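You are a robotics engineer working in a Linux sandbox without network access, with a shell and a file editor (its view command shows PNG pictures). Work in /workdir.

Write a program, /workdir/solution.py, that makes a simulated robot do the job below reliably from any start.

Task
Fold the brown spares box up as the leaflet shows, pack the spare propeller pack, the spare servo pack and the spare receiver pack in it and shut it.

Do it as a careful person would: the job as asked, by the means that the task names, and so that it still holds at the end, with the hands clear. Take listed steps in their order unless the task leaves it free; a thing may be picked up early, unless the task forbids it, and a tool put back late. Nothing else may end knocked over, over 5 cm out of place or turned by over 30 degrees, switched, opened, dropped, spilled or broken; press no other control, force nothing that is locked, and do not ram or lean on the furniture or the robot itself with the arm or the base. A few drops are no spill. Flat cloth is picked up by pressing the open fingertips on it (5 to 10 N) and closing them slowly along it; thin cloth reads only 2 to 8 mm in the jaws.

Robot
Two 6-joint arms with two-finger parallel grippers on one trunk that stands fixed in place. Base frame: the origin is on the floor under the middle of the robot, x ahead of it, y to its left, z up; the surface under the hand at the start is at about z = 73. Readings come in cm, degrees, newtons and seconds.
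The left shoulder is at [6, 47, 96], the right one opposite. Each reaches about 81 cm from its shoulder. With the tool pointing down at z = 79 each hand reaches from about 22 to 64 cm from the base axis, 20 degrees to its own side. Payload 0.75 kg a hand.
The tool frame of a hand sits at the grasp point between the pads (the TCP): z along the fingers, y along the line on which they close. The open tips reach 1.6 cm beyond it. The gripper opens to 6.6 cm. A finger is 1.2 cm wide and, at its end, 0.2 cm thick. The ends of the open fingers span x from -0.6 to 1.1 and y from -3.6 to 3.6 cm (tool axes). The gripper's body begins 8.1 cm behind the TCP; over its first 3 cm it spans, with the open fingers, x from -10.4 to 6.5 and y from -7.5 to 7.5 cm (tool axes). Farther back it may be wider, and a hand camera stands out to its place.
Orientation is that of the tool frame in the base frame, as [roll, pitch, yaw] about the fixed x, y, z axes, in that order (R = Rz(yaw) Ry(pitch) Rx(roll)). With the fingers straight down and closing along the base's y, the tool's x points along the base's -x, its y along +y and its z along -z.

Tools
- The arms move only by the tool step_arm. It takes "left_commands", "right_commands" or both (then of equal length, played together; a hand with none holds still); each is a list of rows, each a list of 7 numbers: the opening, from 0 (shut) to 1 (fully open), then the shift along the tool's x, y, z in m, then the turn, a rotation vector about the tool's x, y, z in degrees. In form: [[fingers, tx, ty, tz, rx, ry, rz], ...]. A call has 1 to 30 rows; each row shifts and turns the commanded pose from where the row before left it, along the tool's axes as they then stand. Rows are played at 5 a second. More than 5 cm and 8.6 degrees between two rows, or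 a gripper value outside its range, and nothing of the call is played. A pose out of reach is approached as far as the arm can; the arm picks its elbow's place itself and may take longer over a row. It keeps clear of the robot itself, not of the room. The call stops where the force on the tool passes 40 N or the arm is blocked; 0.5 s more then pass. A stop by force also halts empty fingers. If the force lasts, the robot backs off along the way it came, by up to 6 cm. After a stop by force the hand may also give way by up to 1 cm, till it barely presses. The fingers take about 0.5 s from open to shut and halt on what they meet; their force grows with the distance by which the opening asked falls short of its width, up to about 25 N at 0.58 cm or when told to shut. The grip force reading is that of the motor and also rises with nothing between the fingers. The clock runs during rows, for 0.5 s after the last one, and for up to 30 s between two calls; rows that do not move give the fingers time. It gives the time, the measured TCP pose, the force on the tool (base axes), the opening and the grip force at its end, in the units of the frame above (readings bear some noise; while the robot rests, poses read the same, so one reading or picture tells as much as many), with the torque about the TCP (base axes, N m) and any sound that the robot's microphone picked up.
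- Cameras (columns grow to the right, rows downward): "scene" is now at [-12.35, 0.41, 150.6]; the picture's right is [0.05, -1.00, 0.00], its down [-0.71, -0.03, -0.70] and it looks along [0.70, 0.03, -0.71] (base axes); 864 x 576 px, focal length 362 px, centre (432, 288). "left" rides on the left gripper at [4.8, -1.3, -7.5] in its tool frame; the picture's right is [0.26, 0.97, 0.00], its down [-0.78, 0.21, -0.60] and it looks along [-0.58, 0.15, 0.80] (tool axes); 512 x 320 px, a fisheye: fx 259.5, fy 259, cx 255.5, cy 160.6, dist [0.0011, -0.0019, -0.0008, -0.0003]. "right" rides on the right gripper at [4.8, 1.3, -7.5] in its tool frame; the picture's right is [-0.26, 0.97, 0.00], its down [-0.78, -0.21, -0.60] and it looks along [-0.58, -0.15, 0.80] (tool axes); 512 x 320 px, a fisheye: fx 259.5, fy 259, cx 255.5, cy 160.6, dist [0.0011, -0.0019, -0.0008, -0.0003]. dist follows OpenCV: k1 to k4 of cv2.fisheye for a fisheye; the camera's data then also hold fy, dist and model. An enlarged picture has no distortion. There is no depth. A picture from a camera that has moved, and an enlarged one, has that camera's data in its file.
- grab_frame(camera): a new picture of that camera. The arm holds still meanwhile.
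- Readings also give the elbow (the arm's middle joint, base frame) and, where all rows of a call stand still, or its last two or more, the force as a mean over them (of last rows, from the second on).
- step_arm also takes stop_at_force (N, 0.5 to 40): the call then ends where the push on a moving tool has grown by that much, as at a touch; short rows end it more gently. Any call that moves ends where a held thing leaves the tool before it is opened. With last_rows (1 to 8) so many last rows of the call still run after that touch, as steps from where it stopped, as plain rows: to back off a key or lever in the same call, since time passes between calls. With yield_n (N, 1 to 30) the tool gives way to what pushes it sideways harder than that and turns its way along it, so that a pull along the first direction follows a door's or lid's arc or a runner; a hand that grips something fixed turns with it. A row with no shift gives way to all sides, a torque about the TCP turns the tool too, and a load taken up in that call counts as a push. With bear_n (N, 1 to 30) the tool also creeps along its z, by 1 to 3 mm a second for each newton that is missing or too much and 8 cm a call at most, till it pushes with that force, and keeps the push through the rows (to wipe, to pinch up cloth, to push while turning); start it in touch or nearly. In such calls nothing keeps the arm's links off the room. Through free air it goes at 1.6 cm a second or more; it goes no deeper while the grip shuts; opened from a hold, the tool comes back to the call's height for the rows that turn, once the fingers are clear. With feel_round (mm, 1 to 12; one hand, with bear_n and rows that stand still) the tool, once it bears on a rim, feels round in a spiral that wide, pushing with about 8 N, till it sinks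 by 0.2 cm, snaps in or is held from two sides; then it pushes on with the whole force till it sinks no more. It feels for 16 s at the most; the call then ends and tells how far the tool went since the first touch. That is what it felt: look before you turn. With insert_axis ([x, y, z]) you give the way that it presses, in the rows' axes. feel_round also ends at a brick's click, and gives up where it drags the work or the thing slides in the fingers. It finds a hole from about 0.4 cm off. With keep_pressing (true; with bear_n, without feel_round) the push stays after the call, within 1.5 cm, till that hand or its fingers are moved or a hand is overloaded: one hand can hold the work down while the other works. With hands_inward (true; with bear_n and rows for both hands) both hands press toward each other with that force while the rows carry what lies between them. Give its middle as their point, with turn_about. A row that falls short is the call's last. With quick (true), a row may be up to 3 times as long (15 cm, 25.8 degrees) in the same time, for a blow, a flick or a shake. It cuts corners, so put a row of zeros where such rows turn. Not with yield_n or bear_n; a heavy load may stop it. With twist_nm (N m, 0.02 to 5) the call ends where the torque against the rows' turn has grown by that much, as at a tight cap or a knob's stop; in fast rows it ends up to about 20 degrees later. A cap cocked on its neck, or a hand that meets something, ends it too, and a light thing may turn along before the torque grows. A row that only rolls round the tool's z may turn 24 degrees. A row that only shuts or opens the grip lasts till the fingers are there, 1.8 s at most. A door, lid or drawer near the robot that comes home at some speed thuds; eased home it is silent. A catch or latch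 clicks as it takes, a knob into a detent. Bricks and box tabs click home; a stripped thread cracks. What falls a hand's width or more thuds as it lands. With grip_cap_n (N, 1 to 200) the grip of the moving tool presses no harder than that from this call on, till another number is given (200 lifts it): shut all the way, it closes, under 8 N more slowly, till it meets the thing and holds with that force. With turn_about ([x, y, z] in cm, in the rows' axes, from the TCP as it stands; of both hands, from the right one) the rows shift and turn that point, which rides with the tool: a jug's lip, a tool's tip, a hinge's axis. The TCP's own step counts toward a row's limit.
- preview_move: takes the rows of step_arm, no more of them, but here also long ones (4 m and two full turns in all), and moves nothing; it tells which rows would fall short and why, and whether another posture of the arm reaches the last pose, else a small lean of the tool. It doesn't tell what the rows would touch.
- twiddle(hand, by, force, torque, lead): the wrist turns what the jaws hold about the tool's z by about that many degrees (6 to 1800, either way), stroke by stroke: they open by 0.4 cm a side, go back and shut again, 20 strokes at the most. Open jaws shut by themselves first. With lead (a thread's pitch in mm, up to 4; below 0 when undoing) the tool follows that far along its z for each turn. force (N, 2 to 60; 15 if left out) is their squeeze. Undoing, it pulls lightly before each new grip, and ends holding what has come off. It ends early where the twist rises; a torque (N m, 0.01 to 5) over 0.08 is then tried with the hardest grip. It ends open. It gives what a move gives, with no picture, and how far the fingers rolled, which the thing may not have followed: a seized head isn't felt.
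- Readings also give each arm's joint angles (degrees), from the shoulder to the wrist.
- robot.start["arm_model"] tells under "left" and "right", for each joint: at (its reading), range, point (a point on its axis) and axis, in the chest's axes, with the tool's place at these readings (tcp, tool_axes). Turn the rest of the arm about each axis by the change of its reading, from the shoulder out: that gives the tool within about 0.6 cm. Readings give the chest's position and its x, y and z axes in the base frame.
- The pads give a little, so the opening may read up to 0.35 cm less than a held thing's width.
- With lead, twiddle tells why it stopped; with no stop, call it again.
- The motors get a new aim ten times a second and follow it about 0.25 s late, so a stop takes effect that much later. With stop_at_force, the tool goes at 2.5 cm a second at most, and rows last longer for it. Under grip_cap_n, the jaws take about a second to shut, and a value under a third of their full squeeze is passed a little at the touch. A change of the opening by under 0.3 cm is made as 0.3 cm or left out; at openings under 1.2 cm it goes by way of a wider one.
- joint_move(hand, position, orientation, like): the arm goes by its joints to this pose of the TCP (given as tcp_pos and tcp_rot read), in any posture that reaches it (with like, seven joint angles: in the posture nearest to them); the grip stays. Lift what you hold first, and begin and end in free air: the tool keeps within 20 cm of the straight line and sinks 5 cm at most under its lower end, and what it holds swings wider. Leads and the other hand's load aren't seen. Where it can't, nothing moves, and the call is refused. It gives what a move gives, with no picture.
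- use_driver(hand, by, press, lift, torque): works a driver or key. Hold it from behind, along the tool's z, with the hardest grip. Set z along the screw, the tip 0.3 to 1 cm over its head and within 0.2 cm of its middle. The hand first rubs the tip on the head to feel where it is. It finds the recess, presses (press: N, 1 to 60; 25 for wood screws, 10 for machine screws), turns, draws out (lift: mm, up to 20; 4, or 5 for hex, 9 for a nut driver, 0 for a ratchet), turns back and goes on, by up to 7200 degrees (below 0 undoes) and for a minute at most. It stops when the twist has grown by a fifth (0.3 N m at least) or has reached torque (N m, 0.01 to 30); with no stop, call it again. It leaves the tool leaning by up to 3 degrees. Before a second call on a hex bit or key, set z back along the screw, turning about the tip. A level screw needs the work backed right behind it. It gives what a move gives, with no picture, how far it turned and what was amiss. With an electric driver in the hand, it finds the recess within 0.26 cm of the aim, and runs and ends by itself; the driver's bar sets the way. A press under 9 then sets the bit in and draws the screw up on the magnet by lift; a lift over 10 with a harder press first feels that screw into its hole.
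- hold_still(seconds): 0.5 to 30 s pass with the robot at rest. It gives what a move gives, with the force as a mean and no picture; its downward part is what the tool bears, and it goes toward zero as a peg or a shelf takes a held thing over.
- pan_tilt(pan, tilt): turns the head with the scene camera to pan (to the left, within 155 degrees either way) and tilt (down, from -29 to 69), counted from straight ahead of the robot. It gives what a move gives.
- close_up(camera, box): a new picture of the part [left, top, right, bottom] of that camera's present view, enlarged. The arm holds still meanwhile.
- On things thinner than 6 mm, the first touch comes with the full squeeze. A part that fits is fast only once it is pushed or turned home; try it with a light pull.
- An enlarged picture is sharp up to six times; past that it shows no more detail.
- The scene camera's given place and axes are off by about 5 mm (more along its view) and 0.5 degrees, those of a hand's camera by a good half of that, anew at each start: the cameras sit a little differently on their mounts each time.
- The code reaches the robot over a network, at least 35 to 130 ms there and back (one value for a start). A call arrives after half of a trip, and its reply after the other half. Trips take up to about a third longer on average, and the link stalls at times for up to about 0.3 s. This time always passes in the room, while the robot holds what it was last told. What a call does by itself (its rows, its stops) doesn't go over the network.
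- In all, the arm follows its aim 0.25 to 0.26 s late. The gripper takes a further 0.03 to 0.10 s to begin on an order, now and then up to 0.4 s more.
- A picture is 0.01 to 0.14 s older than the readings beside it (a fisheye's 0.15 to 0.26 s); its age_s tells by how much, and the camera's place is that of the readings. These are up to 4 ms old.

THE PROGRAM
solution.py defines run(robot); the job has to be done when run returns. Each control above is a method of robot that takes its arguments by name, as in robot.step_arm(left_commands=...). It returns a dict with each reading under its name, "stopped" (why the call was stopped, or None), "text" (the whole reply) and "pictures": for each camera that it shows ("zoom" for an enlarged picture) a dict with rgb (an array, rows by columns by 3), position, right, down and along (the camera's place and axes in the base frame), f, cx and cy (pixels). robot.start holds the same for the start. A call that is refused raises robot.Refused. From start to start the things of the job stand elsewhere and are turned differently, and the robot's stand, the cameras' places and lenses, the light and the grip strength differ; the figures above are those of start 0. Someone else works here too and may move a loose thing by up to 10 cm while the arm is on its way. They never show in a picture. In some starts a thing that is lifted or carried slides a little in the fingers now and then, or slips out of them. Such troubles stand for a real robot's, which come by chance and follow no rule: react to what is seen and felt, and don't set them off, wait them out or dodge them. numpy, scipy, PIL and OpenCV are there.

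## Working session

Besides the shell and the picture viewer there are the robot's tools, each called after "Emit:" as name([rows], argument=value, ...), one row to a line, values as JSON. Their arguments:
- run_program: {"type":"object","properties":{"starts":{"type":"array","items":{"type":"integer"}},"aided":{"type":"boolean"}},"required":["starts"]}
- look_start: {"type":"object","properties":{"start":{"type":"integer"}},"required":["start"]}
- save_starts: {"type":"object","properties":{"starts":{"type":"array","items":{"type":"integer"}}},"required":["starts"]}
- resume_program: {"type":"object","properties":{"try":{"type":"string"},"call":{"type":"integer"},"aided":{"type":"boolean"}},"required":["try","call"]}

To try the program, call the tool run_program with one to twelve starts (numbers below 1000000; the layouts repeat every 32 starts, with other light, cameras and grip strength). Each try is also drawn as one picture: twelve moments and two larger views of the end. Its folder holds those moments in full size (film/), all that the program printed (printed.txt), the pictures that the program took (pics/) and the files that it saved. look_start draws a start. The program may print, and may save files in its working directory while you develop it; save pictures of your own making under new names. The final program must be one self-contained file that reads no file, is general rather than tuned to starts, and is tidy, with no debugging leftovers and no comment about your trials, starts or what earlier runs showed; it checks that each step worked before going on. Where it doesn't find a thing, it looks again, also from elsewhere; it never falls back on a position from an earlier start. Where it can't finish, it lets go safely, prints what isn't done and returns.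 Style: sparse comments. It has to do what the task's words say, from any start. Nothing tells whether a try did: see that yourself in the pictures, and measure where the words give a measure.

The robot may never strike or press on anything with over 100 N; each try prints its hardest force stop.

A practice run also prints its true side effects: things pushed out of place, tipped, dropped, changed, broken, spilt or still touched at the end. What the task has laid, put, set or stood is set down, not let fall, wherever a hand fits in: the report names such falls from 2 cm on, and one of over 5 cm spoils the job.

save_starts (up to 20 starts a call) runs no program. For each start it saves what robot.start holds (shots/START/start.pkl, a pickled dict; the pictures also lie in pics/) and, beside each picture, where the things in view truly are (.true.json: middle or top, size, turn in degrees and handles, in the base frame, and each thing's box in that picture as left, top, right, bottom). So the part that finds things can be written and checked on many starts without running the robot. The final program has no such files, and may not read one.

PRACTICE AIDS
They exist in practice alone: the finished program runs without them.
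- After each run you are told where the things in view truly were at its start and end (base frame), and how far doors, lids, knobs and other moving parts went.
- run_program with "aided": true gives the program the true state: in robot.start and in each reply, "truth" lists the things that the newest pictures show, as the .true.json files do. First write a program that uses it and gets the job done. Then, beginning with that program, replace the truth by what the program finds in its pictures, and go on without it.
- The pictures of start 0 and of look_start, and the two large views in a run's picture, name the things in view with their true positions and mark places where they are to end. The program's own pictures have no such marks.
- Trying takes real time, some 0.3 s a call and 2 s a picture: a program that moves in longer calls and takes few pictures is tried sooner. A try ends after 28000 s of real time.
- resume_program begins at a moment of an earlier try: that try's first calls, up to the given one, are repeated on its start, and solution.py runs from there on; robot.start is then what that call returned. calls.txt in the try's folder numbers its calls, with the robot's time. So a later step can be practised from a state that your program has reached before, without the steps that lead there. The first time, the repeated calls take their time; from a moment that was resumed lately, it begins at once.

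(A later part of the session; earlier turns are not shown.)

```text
truly, at the end (base frame, cm): brown spares box middle [37.6, 4.8, 73.1], turned 174.0 degrees; brown spares box inside top [37.6, 4.6, 73.3], turned 174.0 degrees; brown spares box right front ear middle [32.9, 14.2, 75.5], turned to 89.6 degrees (shut 90.0, open 0.0); brown spares box wall top middle [38.6, 13.6, 77.9], turned to 83.9 degrees (shut 90.0, open 0.0); brown spares box front wall middle [38.6, 13.9, 75.5], turned to 89.4 degrees (shut 90.0, open 0.0); brown spares box inner wall middle [38.5, 13.2, 75.6], turned to 95.1 degrees (shut 90.0, open 0.0); brown spares box lid flap middle [38.5, 12.7, 75.3], turned to 85.0 degrees (shut 90.0, open 0.0); brown spares box right side middle [29.0, 5.7, 75.5], turned to 90.0 degrees (shut 90.0, open 0.0)
truly, parts that move: brown spares box right front ear turns from 90 (shut) to 0 (open) degrees: -0 at the start, -48.5 to 158.7 on the way, 89.6 at the end; brown spares box right side turns from 90 (shut) to 0 (open) degrees: 0 at the start, 0 to 152.4 on the way, 90 at the end; brown spares box front wall turns from 90 (shut) to 0 (open) degrees: -0 at the start, -0 to 90.6 on the way, 89.4 at the end; brown spares box wall top turns from 90 (shut) to 0 (open) degrees: -0 at the start, -0 to 89.1 on the way, 83.9 at the end; brown spares box inner wall turns from 90 (shut) to 0 (open) degrees: 0 at the start, -0.8 to 110.3 on the way, 95.1 at the end; brown spares box lid turns from 90 (shut) to 0 (open) degrees: 0 at the start, -7.2 to 94.7 on the way, 94.7 at the end; brown spares box back wall turns from 90 (shut) to 0 (open) degrees: -0 at the start, -0.4 to 90.6 on the way, 87.5 at the end; brown spares box right lid wing turns from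 90 (shut) to 0 (open) degrees: 0 at the start, -0.2 to 155 on the way, 92.6 at the end
The box is folded, packed and shut.

start 177: the program ran to its end; ended at 901 s after 483 calls; force stops 0; side effects: none; picture: runs/099_start177/film.png
truly, at the start (base frame, cm): brown spares box middle [34.9, -1.7, 73.1], turned -172.0 degrees; spare propeller pack middle [54.8, -49.2, 73.9], turned -14.0 degrees; brown spares box inside top [34.9, -1.9, 73.3], turned -172.0 degrees; spare servo pack middle [27.7, 23.3, 74.0], turned -120.0 degrees; spare receiver pack middle [50.0, 26.5, 74.0], turned -169.0 degrees; brown spares box inner wall middle [32.6, 15.0, 73.1], turned to 0.0 degrees (shut 90.0, open 0.0); brown spares box wall top middle [33.0, 12.4, 73.1], turned to -0.0 degrees (shut 90.0, open 0.0); brown spares box left front ear middle [44.2, 11.4, 73.1], turned to -0.0 degrees (shut 90.0, open 0.0); brown spares box front wall middle [33.3, 9.7, 73.1], turned to -0.0 degrees (shut 90.0, open 0.0); brown spares box right front ear middle [22.4, 8.5, 73.1], turned to -0.0 degrees (shut 90.0, open 0.0); brown spares box back wall middle [36.4, -13.1, 73.1], turned to -0.0 degrees (shut 90.0, open 0.0); brown spares box left side middle [45.8, -0.3, 73.1], turned to 0.0 degrees (shut 90.0, open 0.0); brown spares box right back ear middle [25.5, -14.5, 73.1], turned to 0.0 degrees (shut 90.0, open 0.0); brown spares box lid middle [37.8, -24.0, 73.1], turned to 0.0 degrees (shut 90.0, open 0.0); brown spares box right lid wing middle [27.9, -25.7, 73.1], turned to 0.0 degrees (shut 90.0, open 0.0); brown spares box right side middle [23.9, -3.2, 73.1], turned to 0.0 degrees (shut 90.0, open 0.0)
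truly, at the end (base frame, cm): brown spares box middle [37.4, 4.3, 73.1], turned 174.0 degrees; brown spares box inside top [37.4, 4.1, 73.3], turned 174.0 degrees; brown spares box right front ear middle [32.6, 13.7, 75.5], turned to 89.6 degrees (shut 90.0, open 0.0); brown spares box wall top middle [38.3, 13.1, 77.9], turned to 85.8 degrees (shut 90.0, open 0.0); brown spares box front wall middle [38.4, 13.4, 75.5], turned to 89.4 degrees (shut 90.0, open 0.0); brown spares box inner wall middle [38.3, 12.7, 75.6], turned to 93.3 degrees (shut 90.0, open 0.0); brown spares box lid flap middle [38.2, 12.2, 75.4], turned to 85.3 degrees (shut 90.0, open 0.0)
truly, parts that move: brown spares box inner wall turns from 90 (shut) to 0 (open) degrees: 0 at the start, 0 to 110.6 on the way, 93.3 at the end; brown spares box wall top turns from 90 (shut) to 0 (open) degrees: -0 at the start, -0 to 90.2 on the way, 85.8 at the end; brown spares box left front ear turns from 90 (shut) to 0 (open) degrees: -0 at the start, -35.1 to 159.8 on the way, 89.6 at the end; brown spares box front wall turns from 90 (shut) to 0 (open) degrees: -0 at the start, -0 to 90.6 on the way, 89.4 at the end; brown spares box right front ear turns from 90 (shut) to 0 (open) degrees: -0 at the start, -30.5 to 159.7 on the way, 89.6 at the end; brown spares box back wall turns from 90 (shut) to 0 (open) degrees: -0 at the start, -0.6 to 90.6 on the way, 87.5 at the end; brown spares box left side turns from 90 (shut) to 0 (open) degrees: 0 at the start, 0 to 148.8 on the way, 90.5 at the end; brown spares box right back ear turns from 90 (shut) to 0 (open) degrees: 0 at the start, -30.4 to 158.6 on the way, 89.4 at the end
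The box is folded, packed and shut.

start 116: the program ran to its end; ended at 912 s after 510 calls; force stops 0; side effects: none; picture: runs/099_start116/film.png
truly, at the start (base frame, cm): brown spares box middle [44.9, 5.1, 73.1], turned 166.0 degrees; spare propeller pack middle [50.8, -37.9, 73.9], turned -56.0 degrees; brown spares box inside top [44.9, 4.9, 73.3], turned 166.0 degrees; spare servo pack middle [36.5, 27.6, 74.0], turned 153.0 degrees; spare receiver pack middle [64.6, 22.2, 74.0], turned 151.0 degrees; brown spares box lid middle [39.5, -16.8, 73.1], turned to 0.0 degrees (shut 90.0, open 0.0); brown spares box right lid wing middle [29.7, -14.7, 73.1], turned to 0.0 degrees (shut 90.0, open 0.0); brown spares box back wall middle [42.2, -6.1, 73.1], turned to -0.0 degrees (shut 90.0, open 0.0); brown spares box left lid wing middle [49.2, -19.5, 73.1], turned to 0.0 degrees (shut 90.0, open 0.0); brown spares box lid flap middle [37.0, -27.0, 73.1], turned to 0.0 degrees (shut 90.0, open 0.0); brown spares box right back ear middle [31.5, -3.4, 73.1], turned to 0.0 degrees (shut 90.0, open 0.0); brown spares box left back ear middle [52.8, -8.7, 73.1], turned to 0.0 degrees (shut 90.0, open 0.0); brown spares box right front ear middle [37.1, 19.1, 73.1], turned to -0.0 degrees (shut 90.0, open 0.0); brown spares box wall top middle [48.4, 18.9, 73.1], turned to -0.0 degrees (shut 90.0, open 0.0); brown spares box inner wall middle [49.0, 21.4, 73.1], turned to 0.0 degrees (shut 90.0, open 0.0); brown spares box front wall middle [47.7, 16.2, 73.1], turned to -0.0 degrees (shut 90.0, open 0.0)
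truly, at the end (base frame, cm): brown spares box middle [36.7, 4.2, 73.1], turned 173.0 degrees; brown spares box inside top [36.7, 4.0, 73.3], turned 173.0 degrees; brown spares box wall top middle [37.8, 13.0, 77.9], turned to 86.8 degrees (shut 90.0, open 0.0); brown spares box front wall middle [37.8, 13.3, 75.5], turned to 89.4 degrees (shut 90.0, open 0.0); brown spares box inner wall middle [37.7, 12.6, 75.6], turned to 92.3 degrees (shut 90.0, open 0.0); brown spares box lid flap middle [37.7, 12.2, 75.4], turned to 85.4 degrees (shut 90.0, open 0.0)
truly, parts that move: brown spares box lid turns from 90 (shut) to 0 (open) degrees: 0 at the start, -7.3 to 94.3 on the way, 94.3 at the end; brown spares box right lid wing turns from 90 (shut) to 0 (open) degrees: 0 at the start, 0 to 153.4 on the way, 91.8 at the end; brown spares box back wall turns from 90 (shut) to 0 (open) degrees: -0 at the start, -0.1 to 90.6 on the way, 87.5 at the end; brown spares box left lid wing turns from 90 (shut) to 0 (open) degrees: 0 at the start, -0.2 to 154.8 on the way, 92.7 at the end; brown spares box lid flap turns from 90 (shut) to 0 (open) degrees: 0 at the start, -63.6 to 111.2 on the way, 85.4 at the end; brown spares box right back ear turns from 90 (shut) to 0 (open) degrees: 0 at the start, -34.4 to 159.7 on the way, 89.7 at the end; brown spares box left back ear turns from 90 (shut) to 0 (open) degrees: 0 at the start, -45.5 to 158.6 on the way, 89.6 at the end; brown spares box right front ear turns from 90 (shut) to 0 (open) degrees: -0 at the start, -34.5 to 159.7 on the way, 89.6 at the end
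The box is folded, packed and shut.

start 150: the program ran to its end; ended at 957 s after 529 calls; force stops 1, the hardest at 40 N; side effects: none; picture: runs/099_start150/film.png
truly, at the start (base frame, cm): brown spares box middle [48.0, 0.5, 73.1], turned -173.0 degrees; spare propeller pack middle [38.5, -38.8, 73.9], turned 112.0 degrees; brown spares box inside top [48.1, 0.3, 73.3], turned -173.0 degrees; spare servo pack middle [33.7, 28.1, 74.0], turned 169.0 degrees; spare receiver pack middle [66.0, 23.9, 74.0], turned 19.0 degrees; brown spares box right lid wing middle [40.9, -23.4, 73.1], turned to 0.0 degrees (shut 90.0, open 0.0); brown spares box right back ear middle [38.5, -12.2, 73.1], turned to 0.0 degrees (shut 90.0, open 0.0); brown spares box lid middle [50.8, -21.9, 73.1], turned to 0.0 degrees (shut 90.0, open 0.0); brown spares box back wall middle [49.4, -11.0, 73.1], turned to -0.0 degrees (shut 90.0, open 0.0); brown spares box lid flap middle [52.1, -32.4, 73.1], turned to 0.0 degrees (shut 90.0, open 0.0); brown spares box right front ear middle [35.7, 10.8, 73.1], turned to -0.0 degrees (shut 90.0, open 0.0); brown spares box left lid wing middle [60.8, -21.0, 73.1], turned to 0.0 degrees (shut 90.0, open 0.0); brown spares box right side middle [37.1, -0.9, 73.1], turned to 0.0 degrees (shut 90.0, open 0.0); brown spares box left back ear middle [60.4, -9.6, 73.1], turned to 0.0 degrees (shut 90.0, open 0.0); brown spares box wall top middle [46.3, 14.6, 73.1], turned to -0.0 degrees (shut 90.0, open 0.0); brown spares box front wall middle [46.6, 11.9, 73.1], turned to -0.0 degrees (shut 90.0, open 0.0)
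truly, at the end (base frame, cm): brown spares box middle [36.5, 3.8, 73.1], turned 173.0 degrees; brown spares box inside top [36.5, 3.6, 73.3], turned 173.0 degrees; brown spares box right front ear middle [31.8, 13.2, 75.5], turned to 89.6 degrees (shut 90.0, open 0.0); brown spares box wall top middle [37.5, 12.6, 77.9], turned to 84.1 degrees (shut 90.0, open 0.0); brown spares box front wall middle [37.5, 12.9, 75.5], turned to 89.4 degrees (shut 90.0, open 0.0); brown spares box inner wall middle [37.4, 12.2, 75.6], turned to 95.0 degrees (shut 90.0, open 0.0); brown spares box lid flap middle [37.4, 11.8, 75.4], turned to 85.5 degrees (shut 90.0, open 0.0)
truly, parts that move: brown spares box right lid wing turns from 90 (shut) to 0 (open) degrees: 0 at the start, 0 to 155 on the way, 92.7 at the end; brown spares box right back ear turns from 90 (shut) to 0 (open) degrees: 0 at the start, -37.1 to 159.5 on the way, 90.3 at the end; brown spares box lid turns from 90 (shut) to 0 (open) degrees: 0 at the start, -7.2 to 94.2 on the way, 94.2 at the end; brown spares box back wall turns from 90 (shut) to 0 (open) degrees: -0 at the start, -0.4 to 90.6 on the way, 87.5 at the end; brown spares box lid flap turns from 90 (shut) to 0 (open) degrees: 0 at the start, -62.8 to 116.4 on the way, 85.5 at the end; brown spares box right front ear turns from 90 (shut) to 0 (open) degrees: -0 at the start, -37.2 to 159.4 on the way, 89.6 at the end; brown spares box left lid wing turns from 90 (shut) to 0 (open) degrees: 0 at the start, 0 to 154.2 on the way, 92.4 at the end; brown spares box right side turns from 90 (shut) to 0 (open) degrees: 0 at the start, 0 to 149.4 on the way, 89.9 at the end
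fold up the right side: stopped in row 9 (right hand): the force on the tool passed its limit at 40 N (the readings are from after the stop); the commanded pose is now the measured one
The box is folded, packed and shut.

start 184: the program ran to its end; ended at 897 s after 476 calls; force stops 0; side effects: none; picture: runs/099_start184/film.png
truly, at the start (base frame, cm): brown spares box middle [43.5, -2.0, 73.1], turned 179.0 degrees; spare propeller pack middle [38.3, -45.8, 73.9], turned 17.0 degrees; brown spares box inside top [43.5, -2.2, 73.3], turned 179.0 degrees; spare servo pack middle [65.1, 17.8, 74.0], turned 20.0 degrees; spare receiver pack middle [51.2, 23.7, 74.0], turned -116.0 degrees; brown spares box right front ear middle [32.6, 9.8, 73.1], turned to -0.0 degrees (shut 90.0, open 0.0); brown spares box front wall middle [43.6, 9.5, 73.1], turned to -0.0 degrees (shut 90.0, open 0.0); brown spares box wall top middle [43.7, 12.2, 73.1], turned to -0.0 degrees (shut 90.0, open 0.0); brown spares box right back ear middle [32.4, -13.4, 73.1], turned to 0.0 degrees (shut 90.0, open 0.0); brown spares box inner wall middle [43.7, 14.8, 73.1], turned to 0.0 degrees (shut 90.0, open 0.0); brown spares box right side middle [32.5, -1.9, 73.1], turned to 0.0 degrees (shut 90.0, open 0.0); brown spares box back wall middle [43.3, -13.6, 73.1], turned to -0.0 degrees (shut 90.0, open 0.0); brown spares box right lid wing middle [33.2, -24.8, 73.1], turned to 0.0 degrees (shut 90.0, open 0.0); brown spares box lid middle [43.2, -24.6, 73.1], turned to 0.0 degrees (shut 90.0, open 0.0); brown spares box left front ear middle [54.6, 9.6, 73.1], turned to -0.0 degrees (shut 90.0, open 0.0); brown spares box left back ear middle [54.3,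 -13.6, 73.1], turned to 0.0 degrees (shut 90.0, open 0.0)
truly, at the end (base frame, cm): brown spares box middle [37.2, 3.5, 73.1], turned 174.0 degrees; spare propeller pack middle [35.7, -1.2, 74.2], turned 174.0 degrees; brown spares box inside top [37.2, 3.3, 73.3], turned 174.0 degrees; spare servo pack middle [64.7, 8.0, 74.0], turned 9.0 degrees; spare receiver pack middle [56.6, 27.2, 74.0], turned -179.0 degrees; brown spares box lid flap middle [34.2, -24.2, 86.9], turned to 53.2 degrees (shut 90.0, open 0.0); brown spares box right lid wing middle [27.0, -15.2, 82.0], turned to 93.0 degrees (shut 90.0, open 0.0); brown spares box lid middle [35.0, -16.8, 80.3], turned to 1.1 degrees (shut 90.0, open 0.0); brown spares box left lid wing middle [43.1, -17.0, 82.0], turned to 92.2 degrees (shut 90.0, open 0.0); brown spares box wall top middle [38.2, 12.3, 77.9], turned to 81.8 degrees (shut 90.0, open 0.0); brown spares box front wall middle [38.2, 12.6, 75.5], turned to 89.4 degrees (shut 90.0, open 0.0); brown spares box inner wall middle [38.1, 11.9, 75.6], turned to 97.3 degrees (shut 90.0, open 0.0)
truly, parts that move: brown spares box right front ear turns from 90 (shut) to 0 (open) degrees: -0 at the start, -61.4 to 159.4 on the way, 89.6 at the end; brown spares box front wall turns from 90 (shut) to 0 (open) degrees: -0 at the start, -0 to 90.6 on the way, 89.4 at the end; brown spares box wall top turns from 90 (shut) to 0 (open) degrees: -0 at the start, -0 to 86.5 on the way, 81.8 at the end; brown spares box right back ear turns from 90 (shut) to 0 (open) degrees: 0 at the start, -61.4 to 159.4 on the way, 91.2 at the end; brown spares box inner wall turns from 90 (shut) to 0 (open) degrees: 0 at the start, -0.4 to 109.8 on the way, 97.3 at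 the end; brown spares box right side turns from 90 (shut) to 0 (open) degrees: 0 at the start, 0 to 156 on the way, 90.1 at the end; brown spares box back wall turns from 90 (shut) to 0 (open) degrees: -0 at the start, -0.2 to 33.4 on the way, 31.7 at the end; brown spares box right lid wing turns from 90 (shut) to 0 (open) degrees: 0 at the start, -0.5 to 155.3 on the way, 93 at the end
pack the servo pack: left hand out of reach, approached as far as the arm can: row 22 (row 22: the arm can't take that pose from this posture; short by 0.5 cm and 0.0 degrees)
pack the servo pack: left hand out of reach, approached as far as the arm can: row 22 (row 22: the arm can't take that pose from this posture; short by 0.5 cm and 0.0 degrees)
pack the servo pack: left hand out of reach, approached as far as the arm can: row 22 (row 22: the arm can't take that pose from this posture; short by 0.4 cm and 1.0 degrees)
pack the servo pack: left hand out of reach, approached as far as the arm can: row 22 (row 22: the arm can't take that pose from this posture; short by 0.7 cm and 1.0 degrees)
pack the servo pack: left hand out of reach, approached as far as the arm can: row 22 (row 22: the arm can't take that pose from this posture; short by 0.4 cm and 1.0 degrees)
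Not done: pack the servo pack; pack the receiver pack; shut the lid

start 123: the program ran to its end; ended at 916 s after 506 calls; force stops 1, the hardest at 40 N; side effects: none; picture: runs/099_start123/film.png
truly, at the start (base frame, cm): brown spares box middle [42.4, 8.6, 73.1], turned 148.0 degrees; spare propeller pack middle [60.5, -24.8, 73.9], turned 85.0 degrees; brown spares box inside top [42.4, 8.5, 73.3], turned 148.0 degrees; spare servo pack middle [43.7, 35.4, 74.0], turned 141.0 degrees; spare receiver pack middle [58.3, 31.4, 74.0], turned -86.0 degrees; brown spares box back wall middle [36.4, -1.2, 73.1], turned to -0.0 degrees (shut 90.0, open 0.0); brown spares box lid middle [30.6, -10.5, 73.1], turned to -0.0 degrees (shut 90.0, open 0.0); brown spares box right front ear middle [39.3, 24.4, 73.1], turned to 0.0 degrees (shut 90.0, open 0.0); brown spares box left back ear middle [45.8, -6.9, 73.1], turned to 0.0 degrees (shut 90.0, open 0.0); brown spares box right back ear middle [27.1, 4.6, 73.1], turned to 0.0 degrees (shut 90.0, open 0.0); brown spares box left lid wing middle [39.0, -16.1, 73.1], turned to 0.0 degrees (shut 90.0, open 0.0); brown spares box right lid wing middle [21.9, -5.5, 73.1], turned to 0.0 degrees (shut 90.0, open 0.0); brown spares box lid flap middle [25.1, -19.5, 73.1], turned to 0.0 degrees (shut 90.0, open 0.0); brown spares box right side middle [33.1, 14.4, 73.1], turned to 0.0 degrees (shut 90.0, open 0.0); brown spares box wall top middle [49.9, 20.7, 73.1], turned to -0.0 degrees (shut 90.0, open 0.0); brown spares box inner wall middle [51.3, 23.0, 73.1], turned to -0.0 degrees (shut 90.0, open 0.0)
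truly, at the end (base frame, cm): brown spares box middle [36.8, 4.1, 73.1], turned 172.0 degrees; brown spares box inside top [36.8, 3.9, 73.3], turned 172.0 degrees; brown spares box wall top middle [38.0, 12.9, 77.9], turned to 85.1 degrees (shut 90.0, open 0.0); brown spares box front wall middle [38.1, 13.2, 75.5], turned to 89.4 degrees (shut 90.0, open 0.0); brown spares box inner wall middle [38.0, 12.5, 75.6], turned to 94.0 degrees (shut 90.0, open 0.0); brown spares box lid flap middle [37.9, 12.0, 75.4], turned to 85.3 degrees (shut 90.0, open 0.0)
truly, parts that move: brown spares box back wall turns from 90 (shut) to 0 (open) degrees: -0 at the start, -0.4 to 90.6 on the way, 87.4 at the end; brown spares box lid turns from 90 (shut) to 0 (open) degrees: -0 at the start, -7.2 to 94.4 on the way, 94.4 at the end; brown spares box right front ear turns from 90 (shut) to 0 (open) degrees: 0 at the start, -28.6 to 160.1 on the way, 89.6 at the end; brown spares box left back ear turns from 90 (shut) to 0 (open) degrees: 0 at the start, -41.6 to 157.8 on the way, 89.4 at the end; brown spares box right back ear turns from 90 (shut) to 0 (open) degrees: 0 at the start, -28.5 to 159.6 on the way, 89.4 at the end; brown spares box left lid wing turns from 90 (shut) to 0 (open) degrees: 0 at the start, 0 to 153.5 on the way, 91.7 at the end; brown spares box right lid wing turns from 90 (shut) to 0 (open) degrees: 0 at the start, -0.2 to 154.6 on the way, 92.3 at the end; brown spares box lid flap turns from 90 (shut) to 0 (open) degrees: 0 at the start, -66.3 to 106.7 on the way, 85.3 at the end
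fold up the right side: stopped in row 9 (right hand): the force on the tool passed its limit at 40 N (the readings are from after the stop); the commanded pose is now the measured one
The box is folded, packed and shut.

start 111: the program ran to its end; ended at 896 s after 504 calls; force stops 1, the hardest at 40 N; side effects: none; picture: runs/099_start111/film.png
truly, at the start (base frame, cm): brown spares box middle [41.1, 14.0, 73.1], turned -172.0 degrees; spare propeller pack middle [50.9, -26.5, 73.9], turned -162.0 degrees; brown spares box inside top [41.2, 13.8, 73.3], turned -172.0 degrees; spare servo pack middle [56.9, 33.7, 74.0], turned 95.0 degrees; spare receiver pack middle [44.8, 43.8, 74.0], turned 141.0 degrees; brown spares box right back ear middle [31.8, 1.1, 73.1], turned to 0.0 degrees (shut 90.0, open 0.0); brown spares box right lid wing middle [34.3, -10.0, 73.1], turned to 0.0 degrees (shut 90.0, open 0.0); brown spares box back wall middle [42.7, 2.5, 73.1], turned to -0.0 degrees (shut 90.0, open 0.0); brown spares box lid middle [44.2, -8.4, 73.1], turned to 0.0 degrees (shut 90.0, open 0.0); brown spares box inner wall middle [38.8, 30.7, 73.1], turned to 0.0 degrees (shut 90.0, open 0.0); brown spares box wall top middle [39.2, 28.0, 73.1], turned to -0.0 degrees (shut 90.0, open 0.0); brown spares box right side middle [30.2, 12.4, 73.1], turned to 0.0 degrees (shut 90.0, open 0.0); brown spares box front wall middle [39.6, 25.4, 73.1], turned to -0.0 degrees (shut 90.0, open 0.0); brown spares box left front ear middle [50.4, 27.1, 73.1], turned to -0.0 degrees (shut 90.0, open 0.0); brown spares box left back ear middle [53.6, 4.1, 73.1], turned to 0.0 degrees (shut 90.0, open 0.0); brown spares box left lid wing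 middle [54.2, -7.3, 73.1], turned to 0.0 degrees (shut 90.0, open 0.0)
truly, at the end (base frame, cm): brown spares box middle [37.1, 4.3, 73.1], turned 173.0 degrees; brown spares box inside top [37.0, 4.1, 73.3], turned 173.0 degrees; brown spares box wall top middle [38.2, 13.1, 77.9], turned to 85.0 degrees (shut 90.0, open 0.0); brown spares box front wall middle [38.2, 13.4, 75.5], turned to 89.4 degrees (shut 90.0, open 0.0); brown spares box inner wall middle [38.2, 12.7, 75.6], turned to 94.1 degrees (shut 90.0, open 0.0); brown spares box lid flap middle [38.1, 12.2, 75.4], turned to 85.4 degrees (shut 90.0, open 0.0); brown spares box right side middle [28.5, 5.4, 75.5], turned to 90.6 degrees (shut 90.0, open 0.0)
truly, parts that move: brown spares box right back ear turns from 90 (shut) to 0 (open) degrees: 0 at the start, -49.6 to 159.3 on the way, 89.7 at the end; brown spares box right lid wing turns from 90 (shut) to 0 (open) degrees: 0 at the start, 0 to 153.3 on the way, 91.8 at the end; brown spares box back wall turns from 90 (shut) to 0 (open) degrees: -0 at the start, -0.6 to 90.6 on the way, 87.5 at the end; brown spares box lid turns from 90 (shut) to 0 (open) degrees: 0 at the start, -6.8 to 94.3 on the way, 94.3 at the end; brown spares box inner wall turns from 90 (shut) to 0 (open) degrees: 0 at the start, 0 to 110.7 on the way, 94.1 at the end; brown spares box wall top turns from 90 (shut) to 0 (open) degrees: -0 at the start, -0 to 88.9 on the way, 85 at the end; brown spares box right side turns from 90 (shut) to 0 (open) degrees: 0 at the start, 0 to 152.6 on the way, 90.6 at the end; brown spares box front wall turns from 90 (shut) to 0 (open) degrees: -0 at the start, -0 to 90.6 on the way, 89.4 at the end
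fold up the right side: stopped in row 3 (right hand): the force on the tool passed its limit at 40 N (the readings are from after the stop); the commanded pose is now the measured one
The box is folded, packed and shut.

start 208: the program ran to its end; ended at 910 s after 503 calls; force stops 0; side effects: none; picture: runs/099_start208/film.png
truly, at the start (base frame, cm): brown spares box middle [47.6, 16.3, 73.1], turned 164.0 degrees; spare propeller pack middle [44.0, -27.0, 73.9], turned 56.0 degrees; brown spares box inside top [47.5, 16.1, 73.3], turned 164.0 degrees; spare servo pack middle [44.5, 45.1, 74.0], turned -53.0 degrees; spare receiver pack middle [60.6, 40.2, 74.0], turned 44.0 degrees; brown spares box right lid wing middle [31.8, -3.0, 73.1], turned to 0.0 degrees (shut 90.0, open 0.0); brown spares box right back ear middle [33.9, 8.2, 73.1], turned to 0.0 degrees (shut 90.0, open 0.0); brown spares box lid middle [41.5, -5.4, 73.1], turned to 0.0 degrees (shut 90.0, open 0.0); brown spares box back wall middle [44.5, 5.2, 73.1], turned to -0.0 degrees (shut 90.0, open 0.0); brown spares box right side middle [37.0, 19.2, 73.1], turned to 0.0 degrees (shut 90.0, open 0.0); brown spares box lid flap middle [38.7, -15.6, 73.1], turned to 0.0 degrees (shut 90.0, open 0.0); brown spares box right front ear middle [40.1, 30.6, 73.1], turned to -0.0 degrees (shut 90.0, open 0.0); brown spares box left lid wing middle [51.1, -8.4, 73.1], turned to 0.0 degrees (shut 90.0, open 0.0); brown spares box left back ear middle [55.1, 2.3, 73.1], turned to 0.0 degrees (shut 90.0, open 0.0); brown spares box front wall middle [50.7, 27.4, 73.1], turned to -0.0 degrees (shut 90.0, open 0.0); brown spares box wall top middle [51.4, 30.0, 73.1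], turned to -0.0 degrees (shut 90.0, open 0.0)
truly, at the end (base frame, cm): brown spares box middle [36.6, 3.7, 73.1], turned 173.0 degrees; brown spares box inside top [36.6, 3.6, 73.3], turned 173.0 degrees; brown spares box wall top middle [37.7, 12.5, 77.9], turned to 84.8 degrees (shut 90.0, open 0.0); brown spares box front wall middle [37.8, 12.8, 75.5], turned to 89.4 degrees (shut 90.0, open 0.0); brown spares box inner wall middle [37.7, 12.1, 75.6], turned to 94.3 degrees (shut 90.0, open 0.0); brown spares box lid flap middle [37.6, 11.7, 75.4], turned to 85.3 degrees (shut 90.0, open 0.0)
truly, parts that move: brown spares box right lid wing turns from 90 (shut) to 0 (open) degrees: 0 at the start, -0.4 to 153.8 on the way, 92 at the end; brown spares box right back ear turns from 90 (shut) to 0 (open) degrees: 0 at the start, -27.7 to 159.8 on the way, 89.4 at the end; brown spares box lid turns from 90 (shut) to 0 (open) degrees: 0 at the start, -7.1 to 94.4 on the way, 94.4 at the end; brown spares box back wall turns from 90 (shut) to 0 (open) degrees: -0 at the start, -0.1 to 90.6 on the way, 87.4 at the end; brown spares box right side turns from 90 (shut) to 0 (open) degrees: 0 at the start, 0 to 146.5 on the way, 90.3 at the end; brown spares box lid flap turns from 90 (shut) to 0 (open) degrees: 0 at the start, -63.5 to 109.8 on the way, 85.3 at the end; brown spares box right front ear turns from 90 (shut) to 0 (open) degrees: -0 at the start, -27.7 to 160 on the way, 89.6 at the end; brown spares box left lid wing turns from 90 (shut) to 0 (open) degrees: 0 at the start, 0 to 154 on the way, 92 at the end
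The box is folded, packed and shut.

start 220: the program ran to its end; ended at 980 s after 513 calls; force stops 0; side effects: none; picture: runs/099_start220/film.png
truly, at the start (base frame, cm): brown spares box middle [43.6, -8.5, 73.1], turned 4.0 degrees; spare propeller pack middle [41.6, -42.0, 73.9], turned 112.0 degrees; brown spares box inside top [43.5, -8.3, 73.3], turned 4.0 degrees; spare servo pack middle [43.3, 33.5, 74.0], turned -15.0 degrees; spare receiver pack middle [29.6, 31.4, 74.0], turned 177.0 degrees; brown spares box wall top middle [44.6, -22.6, 73.1], turned to -0.0 degrees (shut 90.0, open 0.0); brown spares box inner wall middle [44.8, -25.3, 73.1], turned to 0.0 degrees (shut 90.0, open 0.0); brown spares box front wall middle [44.4, -20.0, 73.1], turned to -0.0 degrees (shut 90.0, open 0.0); brown spares box left front ear middle [33.5, -21.0, 73.1], turned to -0.0 degrees (shut 90.0, open 0.0); brown spares box right front ear middle [55.4, -19.3, 73.1], turned to -0.0 degrees (shut 90.0, open 0.0); brown spares box left lid wing middle [31.8, 13.6, 73.1], turned to 0.0 degrees (shut 90.0, open 0.0); brown spares box left side middle [32.6, -9.3, 73.1], turned to 0.0 degrees (shut 90.0, open 0.0); brown spares box right side middle [54.5, -7.6, 73.1], turned to 0.0 degrees (shut 90.0, open 0.0); brown spares box lid middle [41.8, 14.0, 73.1], turned to 0.0 degrees (shut 90.0, open 0.0); brown spares box lid flap middle [41.0, 24.5, 73.1], turned to 0.0 degrees (shut 90.0, open 0.0); brown spares box left back ear middle [31.7, 2.1, 73.1], turned to 0.0 degrees (shut 90.0, open 0.0)
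truly, at the end (base frame, cm): brown spares box middle [36.7, -4.4, 73.1], turned 7.0 degrees; spare propeller pack middle [37.1, -8.0, 74.2], turned -173.0 degrees; brown spares box inside top [36.7, -4.2, 73.3], turned 7.0 degrees; brown spares box wall top middle [37.8, -13.2, 77.9], turned to 85.9 degrees (shut 90.0, open 0.0); brown spares box front wall middle [37.9, -13.5, 75.5], turned to 89.4 degrees (shut 90.0, open 0.0); brown spares box inner wall middle [37.8, -12.8, 75.6], turned to 93.2 degrees (shut 90.0, open 0.0); brown spares box lid flap middle [37.7, -12.3, 75.4], turned to 85.3 degrees (shut 90.0, open 0.0); brown spares box left side middle [28.1, -5.5, 75.5], turned to 89.7 degrees (shut 90.0, open 0.0)
truly, parts that move: brown spares box wall top turns from 90 (shut) to 0 (open) degrees: -0 at the start, -0 to 90.3 on the way, 85.9 at the end; brown spares box inner wall turns from 90 (shut) to 0 (open) degrees: 0 at the start, 0 to 101 on the way, 93.2 at the end; brown spares box front wall turns from 90 (shut) to 0 (open) degrees: -0 at the start, -0.1 to 90.6 on the way, 89.4 at the end; brown spares box left front ear turns from 90 (shut) to 0 (open) degrees: -0 at the start, -41.4 to 158.8 on the way, 89.6 at the end; brown spares box right front ear turns from 90 (shut) to 0 (open) degrees: -0 at the start, -37.3 to 159.3 on the way, 89.6 at the end; brown spares box left lid wing turns from 90 (shut) to 0 (open) degrees: 0 at the start, 0 to 156.2 on the way, 93.5 at the end; brown spares box left side turns from 90 (shut) to 0 (open) degrees: 0 at the start, 0 to 150.3 on the way, 89.7 at the end; brown spares box right side turns from 90 (shut) to 0 (open) degrees: 0 at the start, 0 to 149.4 on the way, 90.6 at the end
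The box is folded, packed and shut.
```

```bash
cd /workdir; ls; ls runs | tail -20; cat runs/099_start184/printed.txt | head -40; ls runs/099_start184 runs/099_start184/pics | head -100
```

```text
__pycache__
bak
dev
pics
runs
shots
solution.py
src
start0
092_start94
092_start95
093_start90
094_start52
095_start52
096_start52
097_start52
098_start52
099_start102
099_start111
099_start116
099_start123
099_start128
099_start146
099_start150
099_start177
099_start184
099_start208
099_start220
099_start99
pack the servo pack: left hand out of reach, approached as far as the arm can: row 22 (row 22: the arm can't take that pose from this posture; short by 0.5 cm and 0.0 degrees)
pack the servo pack: left hand out of reach, approached as far as the arm can: row 22 (row 22: the arm can't take that pose from this posture; short by 0.5 cm and 0.0 degrees)
pack the servo pack: left hand out of reach, approached as far as the arm can: row 22 (row 22: the arm can't take that pose from this posture; short by 0.4 cm and 1.0 degrees)
pack the servo pack: left hand out of reach, approached as far as the arm can: row 22 (row 22: the arm can't take that pose from this posture; short by 0.7 cm and 1.0 degrees)
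pack the servo pack: left hand out of reach, approached as far as the arm can: row 22 (row 22: the arm can't take that pose from this posture; short by 0.4 cm and 1.0 degrees)
Not done: pack the servo pack; pack the receiver pack; shut the lid
runs/099_start184:
calls.txt
film
film.png
pics
printed.txt
solution.py

runs/099_start184/pics:
000_left.json
000_left.png
000_right.json
000_right.png
000_scene.json
000_scene.png
004_scene.json
004_scene.png
005_zoom.json
005_zoom.png
006_zoom.json
006_zoom.png
007_zoom.json
007_zoom.png
012_left.json
012_left.png
016_left.json
016_left.png
019_left.json
019_left.png
023_left.json
023_left.png
026_left.json
026_left.png
030_left.json
030_left.png
034_left.json
034_left.png
037_left.json
037_left.png
041_left.json
041_left.png
047_right.json
047_right.png
051_right.json
051_right.png
054_right.json
054_right.png
058_right.json
058_right.png
061_right.json
061_right.png
065_right.json
065_right.png
068_right.json
068_right.png
072_right.json
072_right.png
076_right.json
076_right.png
078_zoom.json
078_zoom.png
080_zoom.json
080_zoom.png
081_zoom.json
081_zoom.png
082_zoom.json
082_zoom.png
083_zoom.json
083_zoom.png
084_zoom.json
084_zoom.png
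089_left.json
089_left.png
094_left.json
094_left.png
098_left.json
098_left.png
105_zoom.json
105_zoom.png
109_zoom.json
109_zoom.png
110_right.json
110_right.png
111_left.json
111_left.png
116_zoom.json
116_zoom.png
120_zoom.json
120_zoom.png
121_left.json
121_left.png
122_right.json
122_right.png
138_zoom.json
138_zoom.png
139_left.json
139_left.png
161_zoom.json
161_zoom.png
162_left.json
```

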